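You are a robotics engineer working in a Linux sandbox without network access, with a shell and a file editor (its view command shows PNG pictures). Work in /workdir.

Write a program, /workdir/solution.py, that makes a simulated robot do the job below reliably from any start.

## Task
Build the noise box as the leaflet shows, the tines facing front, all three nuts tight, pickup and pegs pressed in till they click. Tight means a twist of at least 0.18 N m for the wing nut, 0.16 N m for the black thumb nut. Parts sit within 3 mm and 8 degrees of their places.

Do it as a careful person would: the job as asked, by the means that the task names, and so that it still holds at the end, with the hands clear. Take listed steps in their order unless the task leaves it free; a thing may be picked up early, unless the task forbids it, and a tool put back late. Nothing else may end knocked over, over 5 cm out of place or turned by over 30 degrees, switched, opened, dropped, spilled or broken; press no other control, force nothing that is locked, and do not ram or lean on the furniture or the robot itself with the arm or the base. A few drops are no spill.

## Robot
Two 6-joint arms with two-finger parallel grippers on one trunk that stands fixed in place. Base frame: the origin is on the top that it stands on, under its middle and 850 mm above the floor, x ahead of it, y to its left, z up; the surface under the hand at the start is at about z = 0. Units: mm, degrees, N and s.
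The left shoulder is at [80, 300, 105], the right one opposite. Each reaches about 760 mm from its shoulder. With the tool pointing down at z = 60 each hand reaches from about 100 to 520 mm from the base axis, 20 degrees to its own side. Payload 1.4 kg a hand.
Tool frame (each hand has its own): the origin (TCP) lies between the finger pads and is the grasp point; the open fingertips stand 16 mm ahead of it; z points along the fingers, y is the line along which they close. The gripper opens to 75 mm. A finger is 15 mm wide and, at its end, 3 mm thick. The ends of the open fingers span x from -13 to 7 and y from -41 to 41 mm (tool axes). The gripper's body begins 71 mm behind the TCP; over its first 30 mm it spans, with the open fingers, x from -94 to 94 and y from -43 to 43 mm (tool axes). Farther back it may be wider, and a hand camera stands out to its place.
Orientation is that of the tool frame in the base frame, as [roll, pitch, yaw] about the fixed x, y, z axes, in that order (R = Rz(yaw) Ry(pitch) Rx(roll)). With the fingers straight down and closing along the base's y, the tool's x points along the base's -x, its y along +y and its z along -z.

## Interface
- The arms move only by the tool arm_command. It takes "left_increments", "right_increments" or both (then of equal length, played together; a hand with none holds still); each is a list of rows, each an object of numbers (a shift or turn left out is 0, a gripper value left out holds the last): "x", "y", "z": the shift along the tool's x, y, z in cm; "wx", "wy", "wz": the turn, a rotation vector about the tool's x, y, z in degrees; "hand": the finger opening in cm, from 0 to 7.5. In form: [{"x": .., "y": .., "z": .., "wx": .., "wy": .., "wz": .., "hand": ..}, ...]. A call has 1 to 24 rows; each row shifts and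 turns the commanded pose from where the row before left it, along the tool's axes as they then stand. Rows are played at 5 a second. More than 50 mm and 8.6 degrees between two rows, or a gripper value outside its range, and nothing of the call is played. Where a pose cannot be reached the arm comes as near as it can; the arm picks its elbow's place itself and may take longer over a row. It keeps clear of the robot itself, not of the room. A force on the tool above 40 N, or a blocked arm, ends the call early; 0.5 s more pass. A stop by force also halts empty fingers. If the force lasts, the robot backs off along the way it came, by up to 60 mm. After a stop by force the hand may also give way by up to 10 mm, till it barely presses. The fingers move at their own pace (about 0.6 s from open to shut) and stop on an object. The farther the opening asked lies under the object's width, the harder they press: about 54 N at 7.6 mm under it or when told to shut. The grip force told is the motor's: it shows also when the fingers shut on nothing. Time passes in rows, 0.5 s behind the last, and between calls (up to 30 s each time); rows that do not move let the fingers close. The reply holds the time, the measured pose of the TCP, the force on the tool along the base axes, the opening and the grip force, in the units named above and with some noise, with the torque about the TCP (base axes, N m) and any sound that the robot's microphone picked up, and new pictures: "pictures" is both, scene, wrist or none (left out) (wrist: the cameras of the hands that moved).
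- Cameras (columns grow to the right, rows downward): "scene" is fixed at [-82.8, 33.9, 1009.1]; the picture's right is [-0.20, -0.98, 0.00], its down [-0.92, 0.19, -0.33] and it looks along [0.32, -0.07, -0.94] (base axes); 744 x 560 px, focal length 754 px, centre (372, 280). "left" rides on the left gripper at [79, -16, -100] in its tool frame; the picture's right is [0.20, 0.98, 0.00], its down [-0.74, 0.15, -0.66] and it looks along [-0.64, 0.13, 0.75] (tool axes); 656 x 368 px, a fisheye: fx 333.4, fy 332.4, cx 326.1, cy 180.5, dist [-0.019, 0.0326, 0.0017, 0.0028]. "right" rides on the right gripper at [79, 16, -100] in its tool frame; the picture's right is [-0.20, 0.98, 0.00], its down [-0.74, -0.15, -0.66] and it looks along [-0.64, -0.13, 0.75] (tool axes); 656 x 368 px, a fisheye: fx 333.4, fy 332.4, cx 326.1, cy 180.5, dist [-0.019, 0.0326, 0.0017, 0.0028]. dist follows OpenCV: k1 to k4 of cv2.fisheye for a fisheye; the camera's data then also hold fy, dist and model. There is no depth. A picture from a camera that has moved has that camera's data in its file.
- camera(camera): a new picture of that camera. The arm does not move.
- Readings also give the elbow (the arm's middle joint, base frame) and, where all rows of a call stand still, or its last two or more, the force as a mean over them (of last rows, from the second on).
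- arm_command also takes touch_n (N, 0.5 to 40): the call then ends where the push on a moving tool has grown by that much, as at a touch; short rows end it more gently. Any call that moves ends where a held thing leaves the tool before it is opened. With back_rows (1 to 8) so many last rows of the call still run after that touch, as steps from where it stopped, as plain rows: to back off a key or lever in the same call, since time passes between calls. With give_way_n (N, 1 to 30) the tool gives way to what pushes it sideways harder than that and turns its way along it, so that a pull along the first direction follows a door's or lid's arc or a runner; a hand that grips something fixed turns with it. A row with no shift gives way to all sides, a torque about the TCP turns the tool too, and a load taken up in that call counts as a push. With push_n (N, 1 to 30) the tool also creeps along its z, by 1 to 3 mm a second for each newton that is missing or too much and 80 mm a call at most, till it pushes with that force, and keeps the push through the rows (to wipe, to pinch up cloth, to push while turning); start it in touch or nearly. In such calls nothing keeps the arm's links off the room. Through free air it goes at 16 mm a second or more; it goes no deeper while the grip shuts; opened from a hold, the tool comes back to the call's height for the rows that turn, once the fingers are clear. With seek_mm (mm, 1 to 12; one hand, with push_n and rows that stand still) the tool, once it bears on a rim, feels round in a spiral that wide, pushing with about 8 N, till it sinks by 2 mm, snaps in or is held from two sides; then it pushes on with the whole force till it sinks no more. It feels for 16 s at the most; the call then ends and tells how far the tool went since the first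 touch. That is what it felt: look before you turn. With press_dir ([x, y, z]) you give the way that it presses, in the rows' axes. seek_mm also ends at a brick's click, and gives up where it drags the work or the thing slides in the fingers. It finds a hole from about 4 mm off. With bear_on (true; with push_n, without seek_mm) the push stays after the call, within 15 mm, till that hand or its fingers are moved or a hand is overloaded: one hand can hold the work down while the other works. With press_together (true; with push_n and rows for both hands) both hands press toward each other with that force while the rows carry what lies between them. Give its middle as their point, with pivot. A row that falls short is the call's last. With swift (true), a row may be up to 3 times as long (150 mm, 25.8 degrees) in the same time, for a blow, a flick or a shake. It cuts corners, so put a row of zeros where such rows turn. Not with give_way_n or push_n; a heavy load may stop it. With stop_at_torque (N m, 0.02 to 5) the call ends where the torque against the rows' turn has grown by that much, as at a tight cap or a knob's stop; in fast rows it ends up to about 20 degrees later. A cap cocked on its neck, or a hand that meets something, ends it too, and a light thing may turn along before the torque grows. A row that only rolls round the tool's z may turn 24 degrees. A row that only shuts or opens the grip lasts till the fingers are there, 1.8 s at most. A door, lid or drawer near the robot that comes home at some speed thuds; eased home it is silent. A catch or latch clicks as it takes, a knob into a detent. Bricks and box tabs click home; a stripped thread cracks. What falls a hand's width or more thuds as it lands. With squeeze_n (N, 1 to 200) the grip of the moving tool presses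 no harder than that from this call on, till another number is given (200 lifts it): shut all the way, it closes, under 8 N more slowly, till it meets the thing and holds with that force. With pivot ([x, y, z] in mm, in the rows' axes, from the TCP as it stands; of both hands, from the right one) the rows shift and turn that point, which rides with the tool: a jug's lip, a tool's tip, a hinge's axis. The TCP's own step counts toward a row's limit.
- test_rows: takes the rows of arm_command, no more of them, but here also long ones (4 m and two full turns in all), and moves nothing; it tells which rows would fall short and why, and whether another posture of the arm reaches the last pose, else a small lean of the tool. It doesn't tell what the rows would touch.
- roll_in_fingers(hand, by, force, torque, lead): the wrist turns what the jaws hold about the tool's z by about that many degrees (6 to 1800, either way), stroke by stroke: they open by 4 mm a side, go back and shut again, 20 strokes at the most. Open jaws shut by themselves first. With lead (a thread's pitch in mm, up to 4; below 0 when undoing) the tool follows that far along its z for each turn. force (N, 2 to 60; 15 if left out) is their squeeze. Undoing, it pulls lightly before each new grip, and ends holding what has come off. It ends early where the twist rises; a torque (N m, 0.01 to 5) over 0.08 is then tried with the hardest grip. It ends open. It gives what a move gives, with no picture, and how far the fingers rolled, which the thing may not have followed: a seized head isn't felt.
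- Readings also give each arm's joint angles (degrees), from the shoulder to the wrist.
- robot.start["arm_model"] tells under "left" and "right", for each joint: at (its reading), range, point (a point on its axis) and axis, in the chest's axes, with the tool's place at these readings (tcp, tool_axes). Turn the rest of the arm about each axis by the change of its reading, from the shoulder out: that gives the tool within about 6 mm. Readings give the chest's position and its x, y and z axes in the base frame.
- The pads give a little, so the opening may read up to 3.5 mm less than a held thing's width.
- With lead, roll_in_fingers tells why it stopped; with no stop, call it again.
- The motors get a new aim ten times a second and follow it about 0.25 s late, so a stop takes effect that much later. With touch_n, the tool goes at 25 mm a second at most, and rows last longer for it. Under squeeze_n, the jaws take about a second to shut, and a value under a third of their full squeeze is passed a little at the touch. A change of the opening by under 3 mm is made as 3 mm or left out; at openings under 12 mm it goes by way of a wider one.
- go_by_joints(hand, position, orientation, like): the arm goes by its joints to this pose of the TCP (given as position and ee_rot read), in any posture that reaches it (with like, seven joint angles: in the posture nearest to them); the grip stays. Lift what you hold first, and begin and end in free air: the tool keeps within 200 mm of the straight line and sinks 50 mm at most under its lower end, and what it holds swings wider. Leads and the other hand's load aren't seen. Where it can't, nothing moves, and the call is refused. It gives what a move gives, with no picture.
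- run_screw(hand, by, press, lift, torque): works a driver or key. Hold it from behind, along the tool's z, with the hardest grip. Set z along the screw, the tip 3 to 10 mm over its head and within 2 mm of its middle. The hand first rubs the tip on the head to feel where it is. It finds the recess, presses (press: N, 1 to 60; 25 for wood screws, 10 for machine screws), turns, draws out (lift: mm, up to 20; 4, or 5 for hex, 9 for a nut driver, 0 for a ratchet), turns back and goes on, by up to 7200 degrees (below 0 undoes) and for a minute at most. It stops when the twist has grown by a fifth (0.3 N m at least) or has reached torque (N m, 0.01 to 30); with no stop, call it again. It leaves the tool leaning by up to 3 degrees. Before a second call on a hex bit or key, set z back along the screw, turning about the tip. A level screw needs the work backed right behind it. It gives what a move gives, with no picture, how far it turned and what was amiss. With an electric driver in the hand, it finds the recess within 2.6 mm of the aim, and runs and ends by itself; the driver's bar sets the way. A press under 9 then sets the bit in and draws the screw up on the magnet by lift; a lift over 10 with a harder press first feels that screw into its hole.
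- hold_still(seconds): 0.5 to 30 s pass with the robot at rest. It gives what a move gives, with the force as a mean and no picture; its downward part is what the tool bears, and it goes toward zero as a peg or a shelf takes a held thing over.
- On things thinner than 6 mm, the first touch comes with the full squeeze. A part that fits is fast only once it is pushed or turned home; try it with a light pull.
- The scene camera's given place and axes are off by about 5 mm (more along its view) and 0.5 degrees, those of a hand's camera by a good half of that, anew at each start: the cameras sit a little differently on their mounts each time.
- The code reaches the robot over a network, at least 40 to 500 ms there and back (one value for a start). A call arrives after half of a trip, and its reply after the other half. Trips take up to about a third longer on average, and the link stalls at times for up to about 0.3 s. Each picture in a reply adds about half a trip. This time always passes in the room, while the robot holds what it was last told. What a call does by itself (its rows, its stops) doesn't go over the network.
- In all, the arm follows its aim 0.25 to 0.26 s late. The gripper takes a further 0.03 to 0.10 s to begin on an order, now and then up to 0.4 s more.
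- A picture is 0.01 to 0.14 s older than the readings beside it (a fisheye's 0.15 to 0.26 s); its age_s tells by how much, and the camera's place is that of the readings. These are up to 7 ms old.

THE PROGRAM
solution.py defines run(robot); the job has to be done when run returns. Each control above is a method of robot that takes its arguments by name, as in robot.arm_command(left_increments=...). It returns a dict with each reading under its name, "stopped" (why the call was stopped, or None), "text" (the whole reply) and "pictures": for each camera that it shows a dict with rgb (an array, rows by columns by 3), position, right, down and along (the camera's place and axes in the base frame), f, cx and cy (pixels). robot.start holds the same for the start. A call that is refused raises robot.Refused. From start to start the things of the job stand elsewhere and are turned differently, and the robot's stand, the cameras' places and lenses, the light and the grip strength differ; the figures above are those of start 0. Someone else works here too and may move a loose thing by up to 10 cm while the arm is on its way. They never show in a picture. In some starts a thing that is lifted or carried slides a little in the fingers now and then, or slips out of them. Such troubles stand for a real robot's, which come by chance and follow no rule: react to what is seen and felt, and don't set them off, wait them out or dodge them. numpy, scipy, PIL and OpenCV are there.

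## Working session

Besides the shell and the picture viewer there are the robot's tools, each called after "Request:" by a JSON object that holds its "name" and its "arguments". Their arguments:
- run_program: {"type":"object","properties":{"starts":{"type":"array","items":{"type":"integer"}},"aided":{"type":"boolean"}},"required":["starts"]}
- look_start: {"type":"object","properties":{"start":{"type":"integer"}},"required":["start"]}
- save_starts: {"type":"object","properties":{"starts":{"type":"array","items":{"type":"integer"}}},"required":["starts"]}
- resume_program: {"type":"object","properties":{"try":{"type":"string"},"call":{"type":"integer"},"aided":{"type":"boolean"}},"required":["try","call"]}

Start 0 reads:
time_s: 0.0
left_position: [398.9, 292.3, 115.4]
left_ee_rot: [-178.8, 0.0, -179.6]
left_wrist_force: [-0.4, -0.6, -0.9]
left_wrist_torque: [-0.01, 0.04, 0.01]
left_opening: 75.1
left_finger_force: 0.0
left_joint angles: [0.6, 24.9, 0.0, 76.4, 78.7, 88.8, 1.0]
left_elbow: [190.9, 299.1, 344.9]
right_position: [398.5, -292.8, 122.3]
right_ee_rot: [179.0, -0.6, 179.5]
right_wrist_force: [0.2, -0.7, -0.1]
right_wrist_torque: [-0.01, -0.03, 0.0]
right_opening: 75.1
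right_finger_force: 0.0
right_joint angles: [0.6, 25.6, 0.0, 73.9, 81.2, 89.0, 1.1]
right_elbow: [194.0, -299.1, 343.0]
chest position: [-0.1, -0.0, 104.9]
chest axes: [[1.0, 0.0, 0.0], [0.0, 1.0, 0.0], [0.0, 0.0, 1.0]]
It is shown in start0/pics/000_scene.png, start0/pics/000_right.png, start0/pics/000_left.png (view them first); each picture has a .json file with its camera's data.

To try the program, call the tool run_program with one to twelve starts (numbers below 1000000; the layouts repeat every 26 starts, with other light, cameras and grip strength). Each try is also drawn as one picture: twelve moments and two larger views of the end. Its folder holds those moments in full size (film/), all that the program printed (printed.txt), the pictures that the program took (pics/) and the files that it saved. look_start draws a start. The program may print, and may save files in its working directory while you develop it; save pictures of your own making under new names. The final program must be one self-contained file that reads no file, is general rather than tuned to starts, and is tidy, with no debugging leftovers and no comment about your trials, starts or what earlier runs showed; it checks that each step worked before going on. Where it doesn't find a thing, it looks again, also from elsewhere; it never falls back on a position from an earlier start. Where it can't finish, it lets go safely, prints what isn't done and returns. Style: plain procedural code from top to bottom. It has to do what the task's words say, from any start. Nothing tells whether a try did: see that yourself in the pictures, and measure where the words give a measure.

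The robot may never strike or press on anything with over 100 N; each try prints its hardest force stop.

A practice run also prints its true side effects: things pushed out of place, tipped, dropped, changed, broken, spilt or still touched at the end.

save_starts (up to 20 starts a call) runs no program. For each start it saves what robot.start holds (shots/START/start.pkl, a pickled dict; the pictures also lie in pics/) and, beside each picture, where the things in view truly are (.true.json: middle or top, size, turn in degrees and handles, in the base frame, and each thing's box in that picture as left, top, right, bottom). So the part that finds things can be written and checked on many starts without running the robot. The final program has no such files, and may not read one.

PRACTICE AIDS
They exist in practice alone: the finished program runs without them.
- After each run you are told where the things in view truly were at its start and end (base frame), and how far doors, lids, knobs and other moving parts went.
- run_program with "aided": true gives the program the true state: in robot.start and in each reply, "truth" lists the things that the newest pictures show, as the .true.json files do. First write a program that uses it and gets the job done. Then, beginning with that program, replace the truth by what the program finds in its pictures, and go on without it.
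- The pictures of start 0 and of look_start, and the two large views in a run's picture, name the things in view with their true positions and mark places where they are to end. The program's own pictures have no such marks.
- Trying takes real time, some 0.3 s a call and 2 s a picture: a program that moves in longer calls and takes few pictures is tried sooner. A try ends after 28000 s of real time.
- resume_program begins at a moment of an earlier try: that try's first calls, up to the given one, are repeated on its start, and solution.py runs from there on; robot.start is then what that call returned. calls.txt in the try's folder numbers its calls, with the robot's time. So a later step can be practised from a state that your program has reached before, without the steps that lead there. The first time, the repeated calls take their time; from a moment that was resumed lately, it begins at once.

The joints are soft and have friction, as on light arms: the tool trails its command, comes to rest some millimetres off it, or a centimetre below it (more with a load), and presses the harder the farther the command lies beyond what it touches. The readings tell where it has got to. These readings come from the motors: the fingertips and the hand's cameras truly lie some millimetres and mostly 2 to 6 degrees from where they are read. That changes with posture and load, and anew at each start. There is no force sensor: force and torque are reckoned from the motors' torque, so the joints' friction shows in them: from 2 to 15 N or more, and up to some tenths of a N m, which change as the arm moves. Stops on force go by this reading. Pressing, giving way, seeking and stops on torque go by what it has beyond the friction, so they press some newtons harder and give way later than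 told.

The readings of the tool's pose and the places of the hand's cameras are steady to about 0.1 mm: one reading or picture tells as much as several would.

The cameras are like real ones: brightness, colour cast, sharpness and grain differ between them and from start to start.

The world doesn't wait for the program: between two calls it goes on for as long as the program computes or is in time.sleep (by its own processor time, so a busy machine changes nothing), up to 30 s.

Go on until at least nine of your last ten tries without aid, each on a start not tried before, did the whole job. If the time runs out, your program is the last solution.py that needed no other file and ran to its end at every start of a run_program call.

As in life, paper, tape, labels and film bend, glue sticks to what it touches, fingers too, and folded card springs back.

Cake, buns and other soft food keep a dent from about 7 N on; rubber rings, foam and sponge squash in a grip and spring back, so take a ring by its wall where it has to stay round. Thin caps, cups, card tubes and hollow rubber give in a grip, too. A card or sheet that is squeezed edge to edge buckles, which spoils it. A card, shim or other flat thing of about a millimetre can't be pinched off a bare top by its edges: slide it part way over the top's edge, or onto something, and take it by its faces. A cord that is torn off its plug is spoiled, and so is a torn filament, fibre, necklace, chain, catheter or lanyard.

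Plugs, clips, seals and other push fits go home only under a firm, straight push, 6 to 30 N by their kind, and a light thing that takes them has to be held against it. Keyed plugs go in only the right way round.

```bash
cd /workdir; ls -laR . | head -100; nproc; free -g; python3 -V; pip list 2>/dev/null | head -80
```

```text
.:
total 16
drwxr-xr-x  4 agent agent 4096 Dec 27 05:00 .
drwxr-xr-x 22 root  root  4096 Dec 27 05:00 ..
drwxr-xr-x  2 agent agent 4096 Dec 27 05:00 pics
drwxr-xr-x  3 agent agent 4096 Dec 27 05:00 start0

./pics:
total 8
drwxr-xr-x 2 agent agent 4096 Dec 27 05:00 .
drwxr-xr-x 4 agent agent 4096 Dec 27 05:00 ..

./start0:
total 12
drwxr-xr-x 3 agent agent 4096 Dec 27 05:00 .
drwxr-xr-x 4 agent agent 4096 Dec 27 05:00 ..
drwxr-xr-x 2 agent agent 4096 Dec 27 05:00 pics

./start0/pics:
total 1200
drwxr-xr-x 2 agent agent   4096 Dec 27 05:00 .
drwxr-xr-x 3 agent agent   4096 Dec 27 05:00 ..
-rw-r--r-- 1 agent agent    271 Jan  1  1970 000_left.json
-rw-r--r-- 1 agent agent 347537 Jan  1  1970 000_left.png
-rw-r--r-- 1 agent agent    271 Jan  1  1970 000_right.json
-rw-r--r-- 1 agent agent 284577 Jan  1  1970 000_right.png
-rw-r--r-- 1 agent agent    195 Jan  1  1970 000_scene.json
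-rw-r--r-- 1 agent agent 570411 Jan  1  1970 000_scene.png
2
               total        used        free      shared  buff/cache   available
Mem:               3           0           3           0           0           3
Swap:              0           0           0
Python 3.13.15
```

View /workdir/start0/pics/000_scene.png

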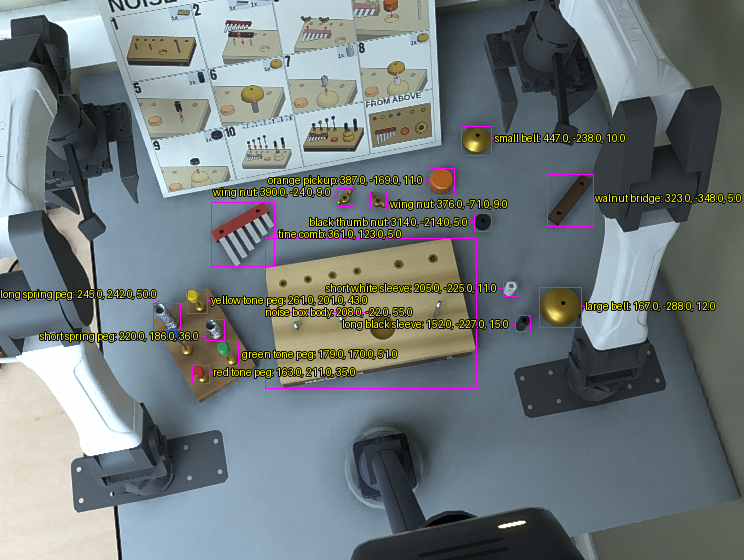

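View /workdir/start0/pics/000_right.png

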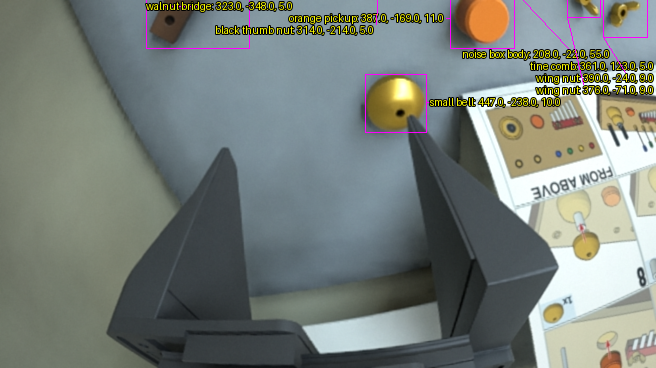

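View /workdir/start0/pics/000_left.png

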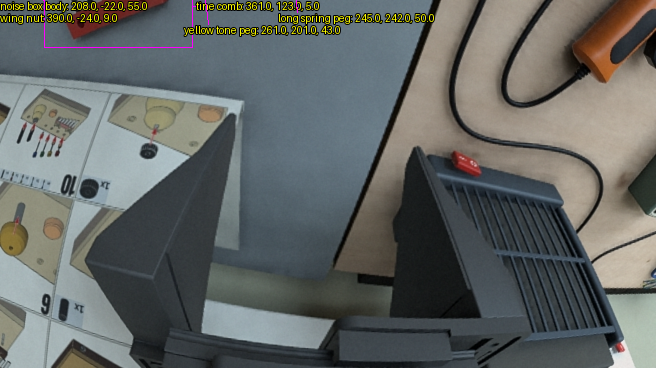

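Request:
{"name": "save_starts", "arguments": {"starts": [0,1,2,3,4,5,6,7,8,9,10,11,12,13,14,15,16,17,18,19]}}

```text
shots/0: start.pkl, pics/000_scene.true.json, pics/000_right.true.json, pics/000_left.true.json
shots/1: start.pkl, pics/000_scene.true.json, pics/000_right.true.json, pics/000_left.true.json
shots/2: start.pkl, pics/000_scene.true.json, pics/000_right.true.json, pics/000_left.true.json
shots/3: start.pkl, pics/000_scene.true.json, pics/000_right.true.json, pics/000_left.true.json
shots/4: start.pkl, pics/000_scene.true.json, pics/000_right.true.json, pics/000_left.true.json
shots/5: start.pkl, pics/000_scene.true.json, pics/000_right.true.json, pics/000_left.true.json
shots/6: start.pkl, pics/000_scene.true.json, pics/000_right.true.json, pics/000_left.true.json
shots/7: start.pkl, pics/000_scene.true.json, pics/000_right.true.json, pics/000_left.true.json
shots/8: start.pkl, pics/000_scene.true.json, pics/000_right.true.json, pics/000_left.true.json
shots/9: start.pkl, pics/000_scene.true.json, pics/000_right.true.json, pics/000_left.true.json
shots/10: start.pkl, pics/000_scene.true.json, pics/000_right.true.json, pics/000_left.true.json
shots/11: start.pkl, pics/000_scene.true.json, pics/000_right.true.json, pics/000_left.true.json
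shots/12: start.pkl, pics/000_scene.true.json, pics/000_right.true.json, pics/000_left.true.json
shots/13: start.pkl, pics/000_scene.true.json, pics/000_right.true.json, pics/000_left.true.json
shots/14: start.pkl, pics/000_scene.true.json, pics/000_right.true.json, pics/000_left.true.json
shots/15: start.pkl, pics/000_scene.true.json, pics/000_right.true.json, pics/000_left.true.json
shots/16: start.pkl, pics/000_scene.true.json, pics/000_right.true.json, pics/000_left.true.json
shots/17: start.pkl, pics/000_scene.true.json, pics/000_right.true.json, pics/000_left.true.json
shots/18: start.pkl, pics/000_scene.true.json, pics/000_right.true.json, pics/000_left.true.json
shots/19: start.pkl, pics/000_scene.true.json, pics/000_right.true.json, pics/000_left.true.json
```

```bash
cd /workdir; cat start0/pics/*.json; python3 -c "
import numpy, scipy, PIL, cv2
print(numpy.__version__, scipy.__version__, PIL.__version__, cv2.__version__)
import pkgutil
print(sorted(m.name for m in pkgutil.iter_modules() if 'site-packages' in str(m.module_finder)))"; which gcc g++ cc
```

```text
{"position": [320.0, 278.3, 217.0], "right": [-0.2107, 0.9774, -0.0204], "down": [0.7375, 0.1726, 0.6529], "along": [0.6416, 0.1225, -0.7571], "f": 333.4, "cx": 326.1, "cy": 180.5, "fy": 332.4, "dist": [-0.019, 0.0326, 0.0017, 0.0028], "model": "fisheye", "age_s": 0.198}{"position": [320.2, -278.1, 223.6], "right": [0.2114, 0.9773, 0.0154], "down": [0.7444, -0.1712, 0.6454], "along": [0.6333, -0.125, -0.7637], "f": 333.4, "cx": 326.1, "cy": 180.5, "fy": 332.4, "dist": [-0.019, 0.0326, 0.0017, 0.0028], "model": "fisheye", "age_s": 0.168}{"position": [-82.8, 33.9, 1009.1], "right": [-0.2045, -0.9789, 0.0], "down": [-0.9239, 0.193, -0.3303], "along": [0.3233, -0.0675, -0.9439], "f": 754.0, "cx": 372.0, "cy":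 280.0, "age_s": 0.035}2.3.5 1.16.1 12.3.0 4.12.0
['OpenGL', 'PIL', 'absl', 'etils', 'fsspec', 'glfw', 'importlib_resources', 'mujoco', 'numpy', 'scipy', 'typing_extensions', 'zipp']which: no gcc in (/usr/local/sbin:/usr/local/bin:/usr/sbin:/usr/bin:/sbin:/bin)
which: no g++ in (/usr/local/sbin:/usr/local/bin:/usr/sbin:/usr/bin:/sbin:/bin)
which: no cc in (/usr/local/sbin:/usr/local/bin:/usr/sbin:/usr/bin:/sbin:/bin)
```

Request:
{"name": "save_starts", "arguments": {"starts": [20,21,22,23,24,25]}}

```text
shots/20: start.pkl, pics/000_scene.true.json, pics/000_right.true.json, pics/000_left.true.json
shots/21: start.pkl, pics/000_scene.true.json, pics/000_right.true.json, pics/000_left.true.json
shots/22: start.pkl, pics/000_scene.true.json, pics/000_right.true.json, pics/000_left.true.json
shots/23: start.pkl, pics/000_scene.true.json, pics/000_right.true.json, pics/000_left.true.json
shots/24: start.pkl, pics/000_scene.true.json, pics/000_right.true.json, pics/000_left.true.json
shots/25: start.pkl, pics/000_scene.true.json, pics/000_right.true.json, pics/000_left.true.json
```

```bash
cd /workdir; ls shots/0 shots/0/pics; cat shots/0/pics/000_scene.true.json; python3 -c "
import pickle
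d=pickle.load(open('shots/0/start.pkl','rb'))
for k,v in d.items():
    if k=='pictures':
        for c,p in v.items(): print(c,{a:(b if a!='rgb' else b.shape) for a,b in p.items()})
    else: print(k,repr(v))
"
```

```text
shots/0:
pics
start.pkl

shots/0/pics:
000_left.json
000_left.png
000_left.true.json
000_right.json
000_right.png
000_right.true.json
000_scene.json
000_scene.png
000_scene.true.json
{"time_s": 0.0, "things": [{"name": "noise box body", "centre": [208.0, -22.0, 55.0], "size": [260.0, 160.0, 110.0], "yaw": -92.0, "tilt": 0, "foot_top_z": [0.0, 110.0], "box": [265, 238, 476, 388]}, {"name": "walnut bridge", "centre": [323.0, -348.0, 5.0], "size": [88.0, 20.0, 10.0], "yaw": -50.0, "tilt": 0, "foot_top_z": [0.0, 10.0], "box": [547, 174, 593, 226]}, {"name": "tine comb", "centre": [361.0, 123.0, 5.0], "size": [88.0, 66.0, 9.0], "yaw": -69.0, "tilt": 0, "foot_top_z": [0.0, 9.0], "box": [211, 202, 274, 266]}, {"name": "long black sleeve", "centre": [152.0, -227.0, 15.0], "size": [15.0, 14.0, 30.0], "yaw": -116.0, "tilt": 0, "foot_top_z": [0.0, 30.0], "box": [515, 315, 530, 331]}, {"name": "large bell", "centre": [167.0, -288.0, 12.0], "size": [56.0, 56.0, 24.0], "yaw": -103.0, "tilt": 0, "foot_top_z": [0.0, 24.0], "box": [539, 287, 581, 327]}, {"name": "short white sleeve", "centre": [205.0, -225.0, 11.0], "size": [15.0, 14.0, 22.0], "yaw": -102.0, "tilt": 0, "foot_top_z": [0.0, 22.0], "box": [503, 281, 517, 296]}, {"name": "small bell", "centre": [447.0, -238.0, 10.0], "size": [44.0, 44.0, 20.0], "yaw": -80.0, "tilt": 0, "foot_top_z": [0.0, 20.0], "box": [461, 126, 491, 155]}, {"name": "wing nut", "centre": [390.0, -24.0, 9.0], "size": [32.0, 13.0, 17.0], "yaw": -53.0, "tilt": 0, "foot_top_z": [0.0, 17.0], "box": [337, 188, 353, 206]}, {"name": "wing nut",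 "centre": [376.0, -71.0, 9.0], "size": [32.0, 13.0, 17.0], "yaw": 29.0, "tilt": 0, "foot_top_z": [0.0, 17.0], "box": [370, 191, 386, 209]}, {"name": "orange pickup", "centre": [387.0, -169.0, 11.0], "size": [34.0, 34.0, 21.0], "yaw": -111.0, "tilt": 0, "foot_top_z": [0.0, 21.0], "box": [429, 168, 454, 195]}, {"name": "black thumb nut", "centre": [314.0, -214.0, 5.0], "size": [24.0, 23.0, 10.0], "yaw": -69.0, "tilt": 0, "foot_top_z": [0.0, 10.0], "box": [474, 213, 491, 231]}, {"name": "short spring peg", "centre": [220.0, 186.0, 36.0], "size": [17.0, 17.0, 60.0], "yaw": -69.0, "tilt": 0, "foot_top_z": [6.0, 66.0], "box": [205, 319, 224, 340]}, {"name": "long spring peg", "centre": [245.0, 242.0, 50.0], "size": [17.0, 17.0, 88.0], "yaw": -69.0, "tilt": 0, "foot_top_z": [6.0, 94.0], "box": [153, 303, 180, 329]}, {"name": "red tone peg", "centre": [163.0, 211.0, 35.0], "size": [15.0, 15.0, 58.0], "yaw": -69.0, "tilt": 0, "foot_top_z": [6.0, 64.0], "box": [192, 365, 209, 383]}, {"name": "yellow tone peg", "centre": [261.0, 201.0, 43.0], "size": [15.0, 15.0, 74.0], "yaw": -69.0, "tilt": 0, "foot_top_z": [6.0, 80.0], "box": [187, 289, 207, 313]}, {"name": "green tone peg", "centre": [179.0, 170.0, 51.0], "size": [15.0, 15.0, 90.0], "yaw": -69.0, "tilt": 0, "foot_top_z": [6.0, 96.0], "box": [217, 341, 238, 365]}]}stopped None
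text 'time_s: 0.0\nleft_position: [398.9, 292.3, 115.4]\nleft_ee_rot: [-178.8, 0.0, -179.6]\nleft_wrist_force: [-0.4, -0.6, -0.9]\nleft_wrist_torque: [-0.01, 0.04, 0.01]\nleft_opening: 75.1\nleft_finger_force: 0.0\nleft_joint angles: [0.6, 24.9, 0.0, 76.4, 78.7, 88.8, 1.0]\nleft_elbow: [190.9, 299.1, 344.9]\nright_position: [398.5, -292.8, 122.3]\nright_ee_rot: [179.0, -0.6, 179.5]\nright_wrist_force: [0.2, -0.7, -0.1]\nright_wrist_torque: [-0.01, -0.03, 0.0]\nright_opening: 75.1\nright_finger_force: 0.0\nright_joint angles: [0.6, 25.6, 0.0, 73.9, 81.2, 89.0, 1.1]\nright_elbow: [194.0, -299.1, 343.0]\nchest position: [-0.1, -0.0, 104.9]\nchest axes: [[1.0, 0.0, 0.0], [0.0, 1.0, 0.0], [0.0, 0.0, 1.0]]'
time_s 0.0
left_position [398.9, 292.3, 115.4]
left_ee_rot [-178.8, 0.0, -179.6]
left_wrist_force [-0.4, -0.6, -0.9]
left_wrist_torque [-0.01, 0.04, 0.01]
left_opening 75.1
left_finger_force 0.0
left_joint angles [0.6, 24.9, 0.0, 76.4, 78.7, 88.8, 1.0]
left_elbow [190.9, 299.1, 344.9]
right_position [398.5, -292.8, 122.3]
right_ee_rot [179.0, -0.6, 179.5]
right_wrist_force [0.2, -0.7, -0.1]
right_wrist_torque [-0.01, -0.03, 0.0]
right_opening 75.1
right_finger_force 0.0
right_joint angles [0.6, 25.6, 0.0, 73.9, 81.2, 89.0, 1.1]
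right_elbow [194.0, -299.1, 343.0]
chest position [-0.1, -0.0, 104.9]
chest axes [[1.0, 0.0, 0.0], [0.0, 1.0, 0.0], [0.0, 0.0, 1.0]]
scene {'position': array([ -82.8,   33.9, 1009.1]), 'right': array([-0.2045, -0.9789,  0.    ]), 'down': array([-0.9239,  0.193 , -0.3303]), 'along': array([ 0.3233, -0.0675, -0.9439]), 'f': 754.0, 'cx': 372.0, 'cy': 280.0, 'age_s': 0.035, 'rgb': (560, 744, 3)}
right {'position': array([ 320.2, -278.1,  223.6]), 'right': array([0.2114, 0.9773, 0.0154]), 'down': array([ 0.7444, -0.1712,  0.6454]), 'along': array([ 0.6333, -0.125 , -0.7637]), 'f': 333.4, 'cx': 326.1, 'cy': 180.5, 'fy': 332.4, 'dist': array([-0.019 ,  0.0326,  0.0017,  0.0028]), 'model': 'fisheye', 'age_s': 0.168, 'rgb': (368, 656, 3)}
left {'position': array([320. , 278.3, 217. ]), 'right': array([-0.2107,  0.9774, -0.0204]), 'down': array([0.7375, 0.1726, 0.6529]), 'along': array([ 0.6416,  0.1225, -0.7571]), 'f': 333.4, 'cx': 326.1, 'cy': 180.5, 'fy': 332.4, 'dist': array([-0.019 ,  0.0326,  0.0017,  0.0028]), 'model': 'fisheye', 'age_s': 0.198, 'rgb': (368, 656, 3)}
arm_model {'left': {'at': [0.56, 24.87, 0.0, 76.39, 78.74, 88.79, 0.96], 'range': [[-148.0, 173.0], [-88.0, 118.0], [0.0, 0.0], [2.0, 175.0], [-88.0, 88.0], [2.0, 178.0], [-118.0, 118.0]], 'point': [[60.0, 300.0, -40.9], [80.0, 299.8, 0.0], [80.0, 299.8, 0.0], [191.0, 298.7, 239.5], [443.0, 296.2, 250.5], [482.5, 295.8, 176.5], [443.0, 295.5, 141.3]], 'axis': [[0.0, 0.0, -1.0], [0.0098, 1.0, 0.0], [0.0, 0.0, 0.0], [0.0098, 1.0, 0.0], [0.0098, 1.0, 0.0], [1.0, -0.0098, -0.0001], [0.0003, 0.0212, 0.9998]], 'slides': [False, False, False, False, False, False, False], 'tcp': [399.0, 292.4, 10.3], 'tool_axes': [[-1.0, -0.0068, 0.0004], [-0.0069, 0.9998, -0.0212], [-0.0003, -0.0212, -0.9998]]}, 'right': {'at': [0.57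, 25.55, 0.0, 73.92, 81.15, 88.96, 1.08], 'range': [[-148.0, 173.0], [-88.0, 118.0], [0.0, 0.0], [2.0, 175.0], [-88.0, 88.0], [2.0, 178.0], [-118.0, 118.0]], 'point': [[60.0, -300.0, -40.9], [80.0, -299.8, 0.0], [80.0, -299.8, 0.0], [193.9, -298.6, 238.2], [445.4, -296.1, 257.1], [484.1, -295.8, 182.6], [444.2, -295.5, 147.8]], 'axis': [[0.0, 0.0, 1.0], [-0.0099, 1.0, 0.0], [0.0, 0.0, 0.0], [-0.0099, 1.0, 0.0], [-0.0099, 1.0, 0.0], [-0.9999, -0.0099, 0.011], [-0.0112, 0.018, -0.9998]], 'slides': [False, False, False, False, False, False, False], 'tcp': [398.7, -292.8, 17.3], 'tool_axes': [[-0.9999, 0.009, 0.0113], [0.0092, 0.9998, 0.0179], [-0.0112, 0.018, -0.9998]]}}
```

```bash
cd /workdir; mkdir -p v; python3 -c "
import pickle,numpy as np,cv2
ims=[]
for s in range(26):
    d=pickle.load(open(f'shots/{s}/start.pkl','rb'))
    im=d['pictures']['scene']['rgb'][:,:,::-1].copy()
    cv2.putText(im,str(s),(5,30),0,1,(0,0,255),2)
    ims.append(im)
ims+= [ims[0]*0]*4
for k in range(5):
    a=ims[k*6:k*6+6]
    cv2.imwrite(f'v/sheet{k}.png',np.vstack([np.hstack(a[:3]),np.hstack(a[3:])]))
"
```

```text
(no output)
```

View /workdir/v/sheet0.png

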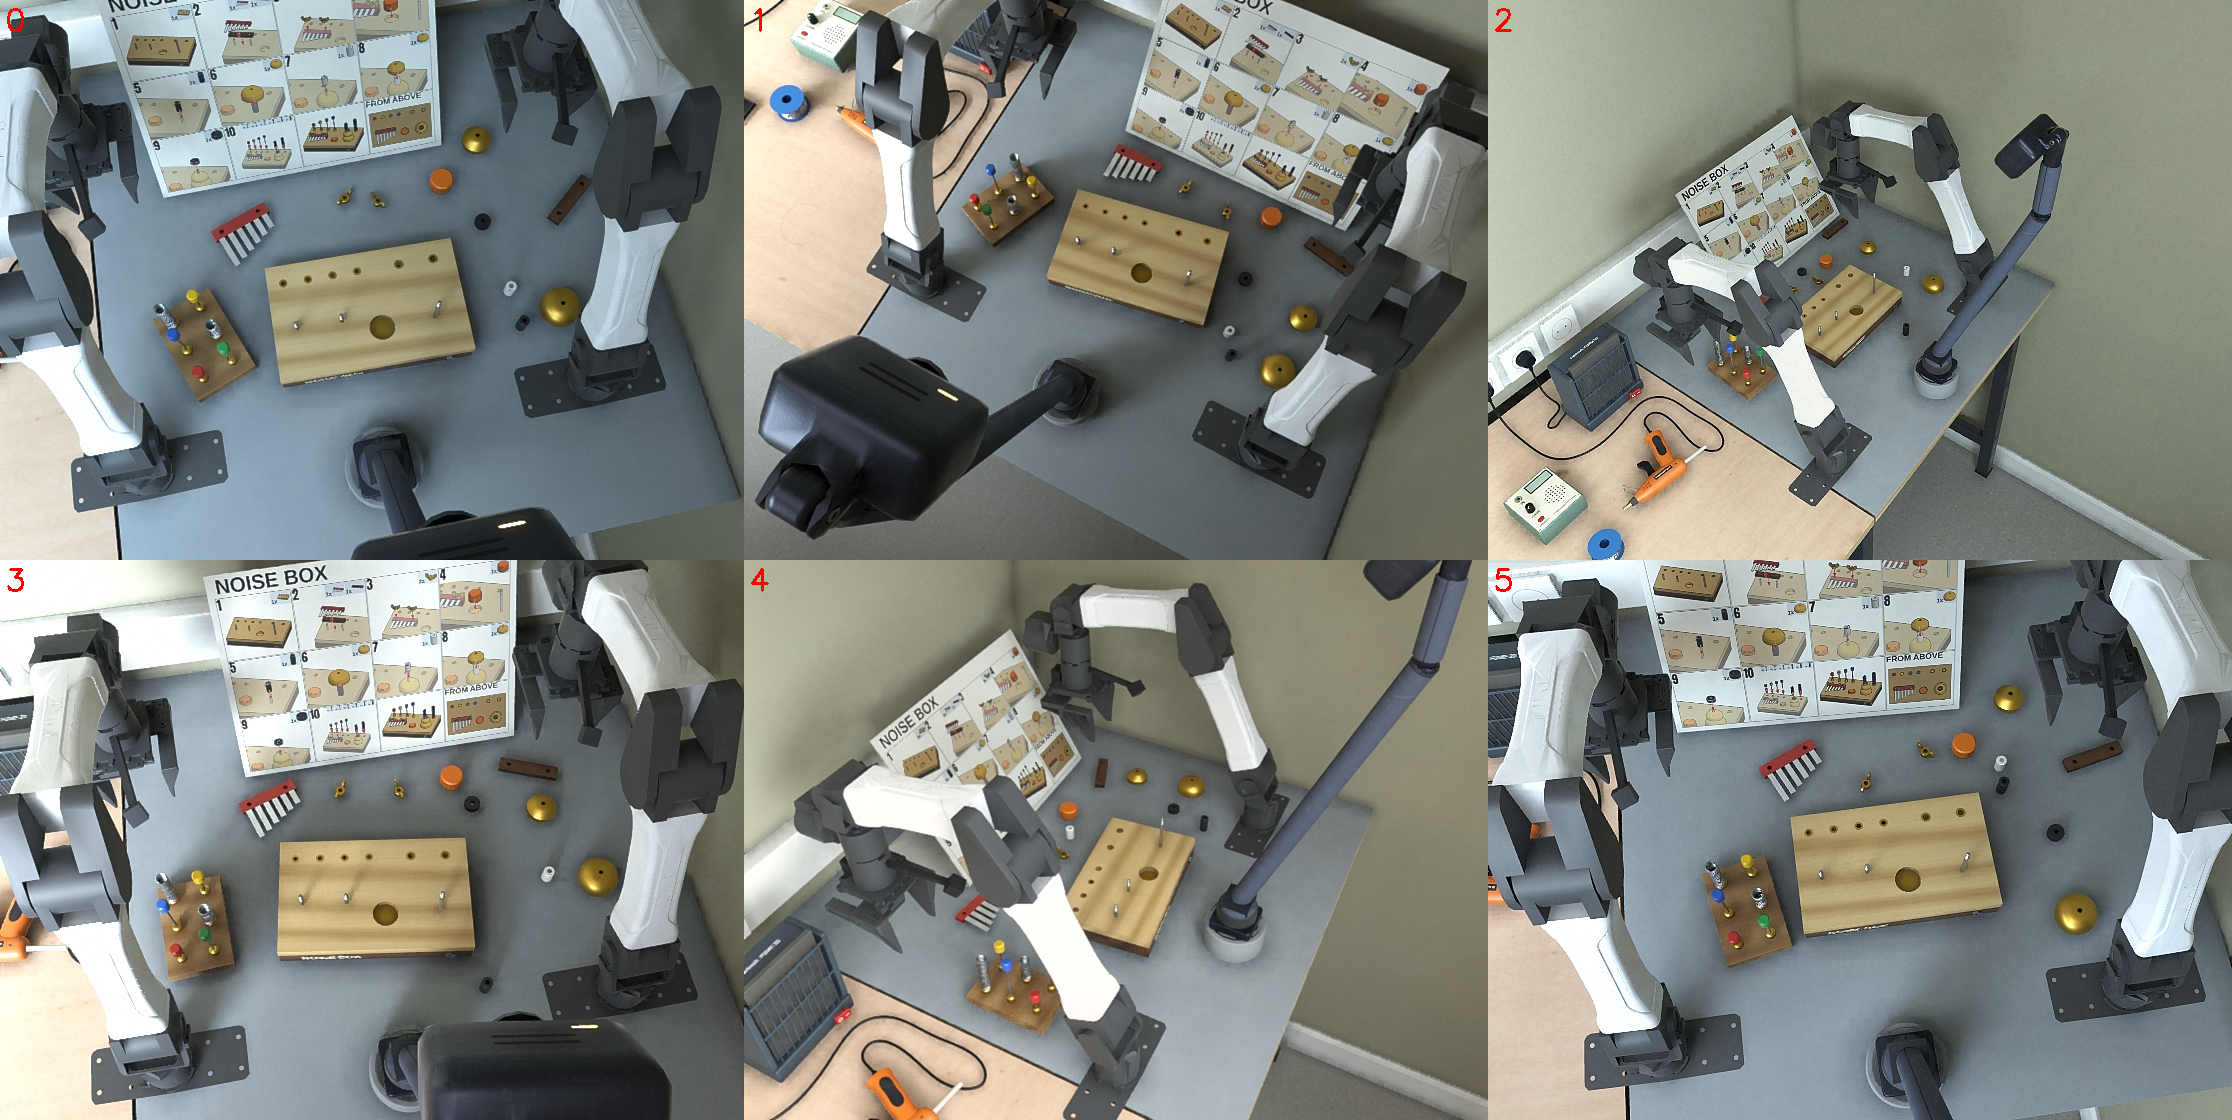

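View /workdir/v/sheet1.png

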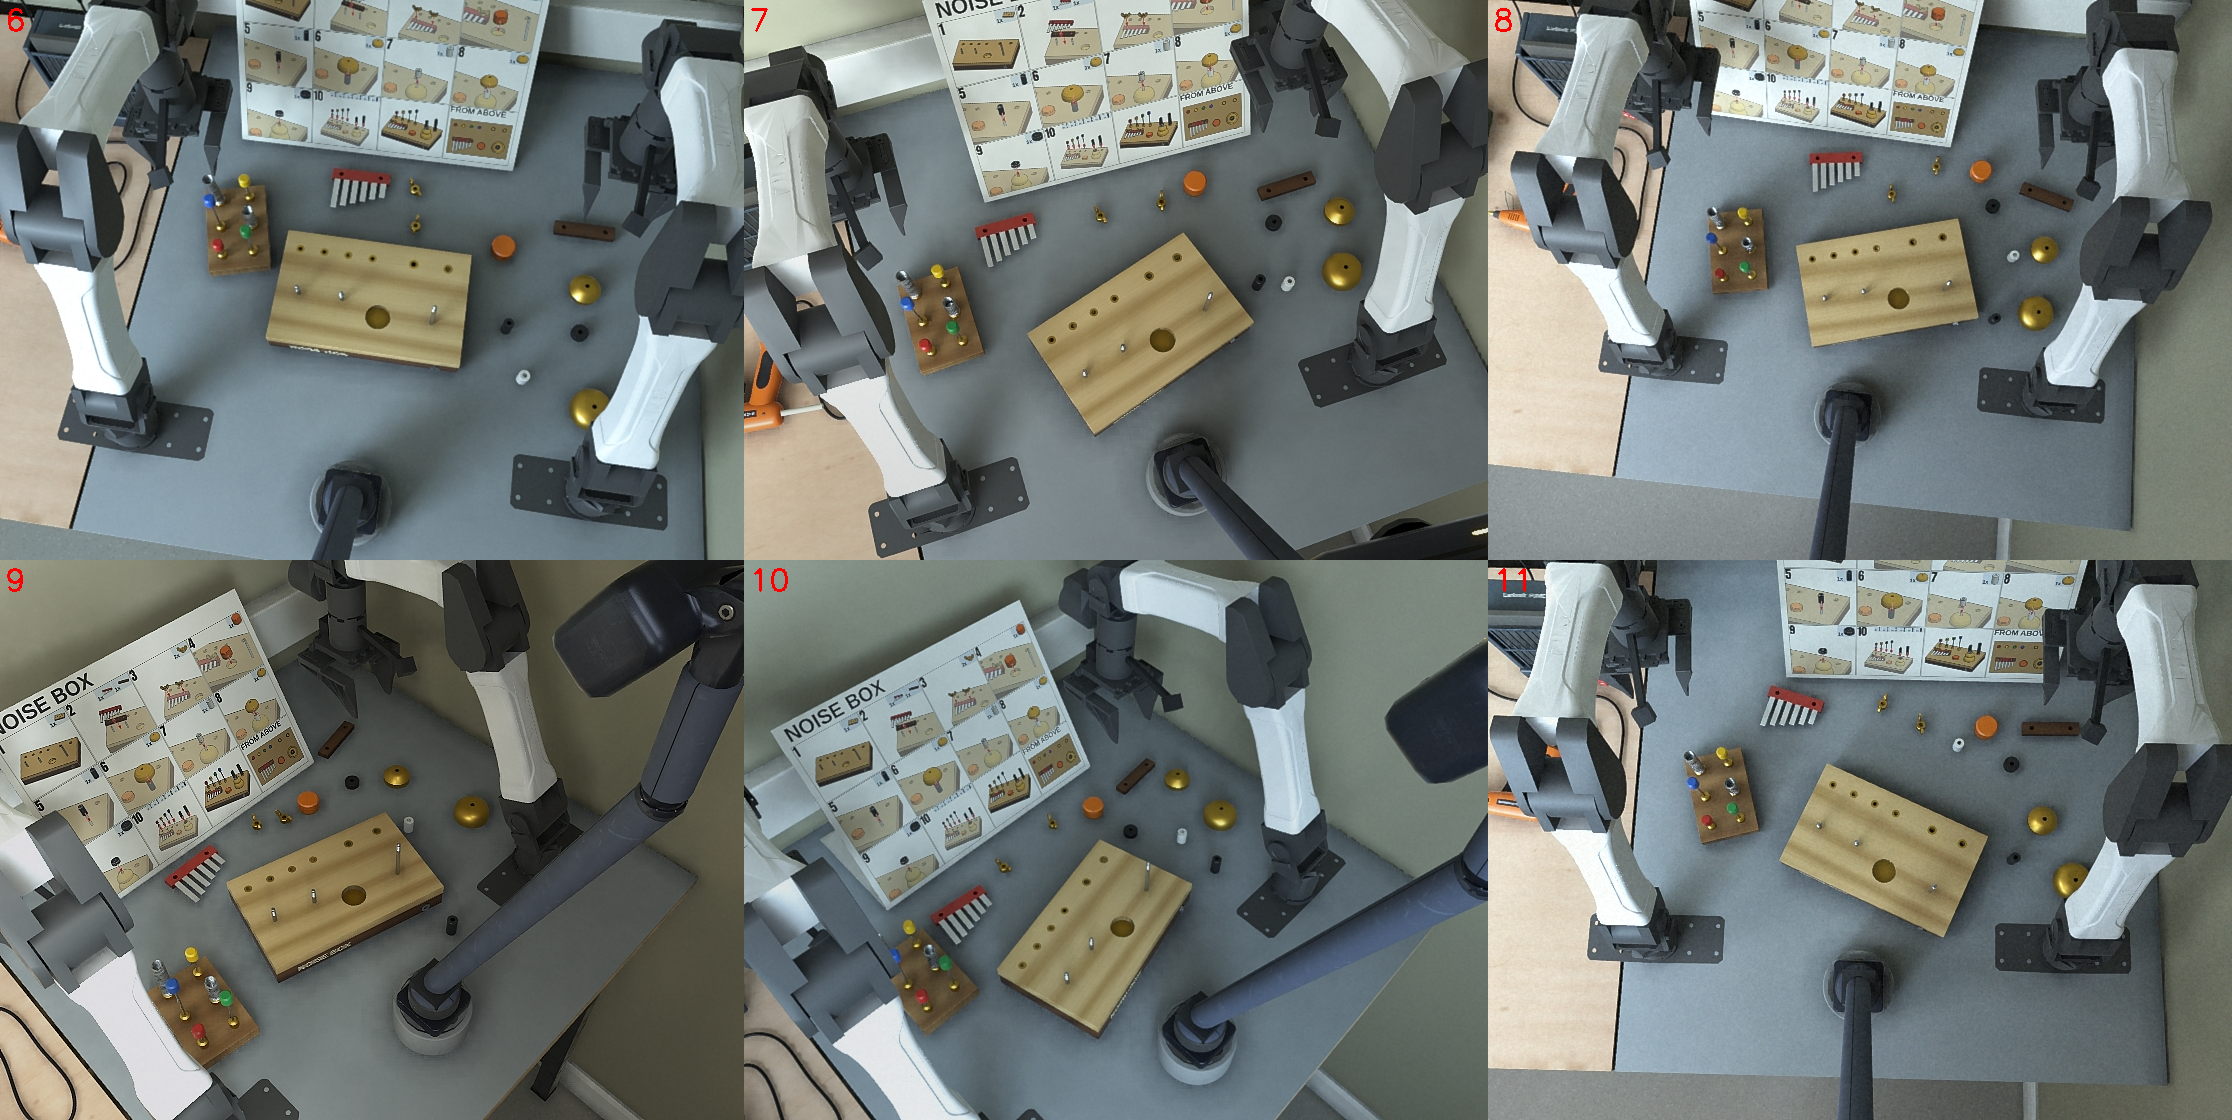

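```bash
cd /workdir; python3 -c "
import json,numpy as np,pickle,collections
D=collections.defaultdict(list)
for s in range(26):
    seen={}
    for c in ['scene','left','right']:
        for t in json.load(open(f'shots/{s}/pics/000_{c}.true.json'))['things']:
            seen[(t['name'],tuple(t['centre']))]=t
    for t in seen.values(): D[t['name']].append((s,*t['centre'],t['yaw'],*t['size']))
    d=pickle.load(open(f'shots/{s}/start.pkl','rb'))
    p=d['pictures']['scene']
    print(s,len(seen),p['position'],p['f'],p['rgb'].shape,d['left_position'],d['right_position'],d['chest position'],d['pictures']['left']['f'],d['pictures']['right']['f'])
for n,v in D.items():
    a=np.array(v); print(n,len(a),'min',a.min(0)[1:],'max',a.max(0)[1:])
"
```

```text
0 16 [ -82.8   33.9 1009.1] 754.0 (560, 744, 3) [398.9, 292.3, 115.4] [398.5, -292.8, 122.3] [-0.1, -0.0, 104.9] 333.4 333.4
1 16 [ -91.  -131.2 1007.3] 638.6 (560, 744, 3) [400.4, 291.3, 115.6] [400.0, -292.4, 123.0] [-0.0, -0.0, 105.1] 333.4 333.4
2 16 [-496.4  972.7 1334.6] 769.3 (560, 744, 3) [399.9, 292.2, 115.8] [400.8, -293.0, 122.8] [-0.0, 0.1, 104.8] 333.4 333.4
3 16 [-148.7   70.4 1008.6] 769.3 (560, 744, 3) [396.4, 292.6, 117.4] [400.7, -293.6, 122.4] [-0.0, -0.1, 104.9] 333.4 333.4
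4 16 [-195.5  829.   970.2] 769.3 (560, 744, 3) [399.9, 291.9, 115.0] [400.2, -292.4, 122.8] [-0.2, 0.1, 105.0] 333.4 333.4
5 16 [-55.3  56.4 971.6] 739.3 (560, 744, 3) [399.6, 292.2, 115.6] [400.3, -292.1, 122.9] [0.1, -0.0, 105.0] 333.4 333.4
6 16 [-70.9 -34.3 961.6] 718.8 (560, 744, 3) [399.9, 291.9, 107.4] [399.6, -292.1, 122.9] [-0.2, -0.0, 105.1] 333.4 333.4
7 16 [-50.3 114.4 975.4] 719.5 (560, 744, 3) [399.3, 292.1, 125.9] [399.9, -292.2, 119.4] [-0.0, 0.1, 104.8] 333.4 333.4
8 16 [  24.8   -9.2 1037.4] 645.2 (560, 744, 3) [399.1, 291.8, 116.1] [400.4, -291.9, 122.8] [-0.0, -0.1, 104.9] 333.4 333.4
9 16 [-264.2  368.6  912.4] 769.3 (560, 744, 3) [398.7, 291.8, 116.0] [398.5, -292.5, 122.5] [-0.1, 0.1, 105.0] 333.4 333.4
10 16 [-174.7  327.   880.7] 696.4 (560, 744, 3) [399.8, 293.5, 116.5] [399.1, -292.8, 123.8] [0.1, 0.1, 105.1] 333.4 333.4
11 16 [  37.6    5.6 1024.3] 689.9 (560, 744, 3) [400.3, 292.3, 116.8] [400.1, -291.9, 122.3] [-0.1, 0.0, 105.0] 333.4 333.4
12 16 [ -19.5  149.  1005.8] 623.8 (560, 744, 3) [400.2, 293.0, 116.5] [398.3, -292.8, 123.1] [-0.0, 0.1, 105.0] 333.4 333.4
13 16 [ -13.7  -26.3 1047.9] 684.1 (560, 744, 3) [399.8, 292.1, 116.2] [399.9, -293.7, 122.4] [-0.1, -0.1, 105.0] 333.4 333.4
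14 16 [-87.3 -93.8 996.4] 675.4 (560, 744, 3) [399.1, 292.1, 115.8] [401.1, -293.3, 123.1] [-0.1, -0.0, 105.0] 333.4 333.4
15 16 [-82.4 403.9 905.2] 722.6 (560, 744, 3) [399.7, 292.4, 114.8] [399.8, -293.4, 122.6] [0.1, -0.1, 105.2] 333.4 333.4
16 16 [  39.6   14.8 1053. ] 630.6 (560, 744, 3) [400.7, 291.6, 120.1] [398.7, -293.1, 122.6] [0.0, 0.0, 105.0] 333.4 333.4
17 16 [-119.7  108.7 1023.8] 765.1 (560, 744, 3) [399.9, 291.8, 118.1] [396.5, -292.5, 125.5] [-0.1, 0.2, 105.0] 333.4 333.4
18 16 [-9.0000e-01  6.3700e+01  1.0441e+03] 631.6 (560, 744, 3) [399.9, 292.3, 115.3] [400.0, -292.4, 122.4] [0.2, -0.0, 105.1] 333.4 333.4
19 16 [-239.2  380.8  860.5] 750.9 (560, 744, 3) [399.1, 292.2, 115.2] [400.4, -292.3, 122.1] [0.2, -0.1, 105.0] 333.4 333.4
20 16 [ 101.4  136.9 1014.2] 632.1 (560, 744, 3) [401.2, 293.3, 116.1] [400.6, -292.4, 122.8] [0.1, 0.0, 105.1] 333.4 333.4
21 16 [-148.8  298.6  860.3] 743.7 (560, 744, 3) [398.7, 292.2, 114.7] [400.3, -293.2, 122.2] [-0.1, 0.0, 105.1] 333.4 333.4
22 16 [ -58.   150.1 1043.5] 680.9 (560, 744, 3) [399.3, 292.5, 116.5] [399.2, -292.9, 122.8] [-0.2, 0.2, 105.0] 333.4 333.4
23 16 [-113.2 -139.   972.6] 751.4 (560, 744, 3) [399.5, 293.1, 124.9] [399.7, -291.8, 119.5] [0.0, -0.0, 104.9] 333.4 333.4
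24 16 [  8.9 214.1 977.6] 607.8 (560, 744, 3) [400.1, 292.7, 116.1] [400.1, -293.2, 122.9] [-0.0, 0.1, 105.0] 333.4 333.4
25 16 [-15.  132.8 981.3] 687.7 (560, 744, 3) [399.5, 292.2, 116.6] [400.7, -292.5, 123.0] [0.0, 0.0, 104.9] 333.4 333.4
noise box body 26 min [ 195.  -48.   55. -114.  260.  160.  110.] max [301.  15.  55. -74. 260. 160. 110.]
walnut bridge 26 min [ 323. -348.    5. -126.   88.   20.   10.] max [ 534. -232.    5.  -50.   88.   20.   10.]
tine comb 26 min [ 317.   58.    5. -115.   88.   66.    9.] max [449. 209.   5. -65.  88.  66.   9.]
long black sleeve 26 min [  69. -256.   15. -126.   15.   14.   30.] max [358. -81.  15. -61.  15.  14.  30.]
large bell 26 min [ 150. -338.   12. -125.   56.   56.   24.] max [ 282. -222.   12.  -58.   56.   56.   24.]
short white sleeve 26 min [ 136. -254.   11. -126.   15.   14.   22.] max [396. -95.  11. -59.  15.  14.  22.]
small bell 26 min [ 243. -354.   10. -125.   44.   44.   20.] max [ 501. -238.   10.  -57.   44.   44.   20.]
wing nut 52 min [ 336. -160.    9.  -53.   32.   13.   17.] max [471.  77.   9.  39.  32.  13.  17.]
orange pickup 26 min [ 306. -270.   11. -119.   34.   34.   21.] max [455. -84.  11. -64.  34.  34.  21.]
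black thumb nut 26 min [ 218. -279.    5. -130.   24.   23.   10.] max [ 459. -103.    5.  -55.   24.   23.   10.]
short spring peg 26 min [ 186.  149.   36. -113.   17.   17.   60.] max [363. 237.  36. -54.  17.  17.  60.]
long spring peg 26 min [ 230.  192.   50. -113.   17.   17.   88.] max [407. 293.  51. -54.  17.  17.  88.]
red tone peg 25 min [ 142.  192.   35. -113.   15.   15.   58.] max [319. 280.  35. -54.  15.  15.  58.]
yellow tone peg 26 min [ 230.  149.   43. -113.   15.   15.   74.] max [406. 257.  43. -54.  15.  15.  74.]
green tone peg 26 min [ 142.  149.   51. -113.   15.   15.   90.] max [321. 239.  51. -54.  15.  15.  90.]
blue tone peg 1 min [ 260.  262.   59. -112.   15.   15.  106.] max [ 260.  262.   59. -112.   15.   15.  106.]
```

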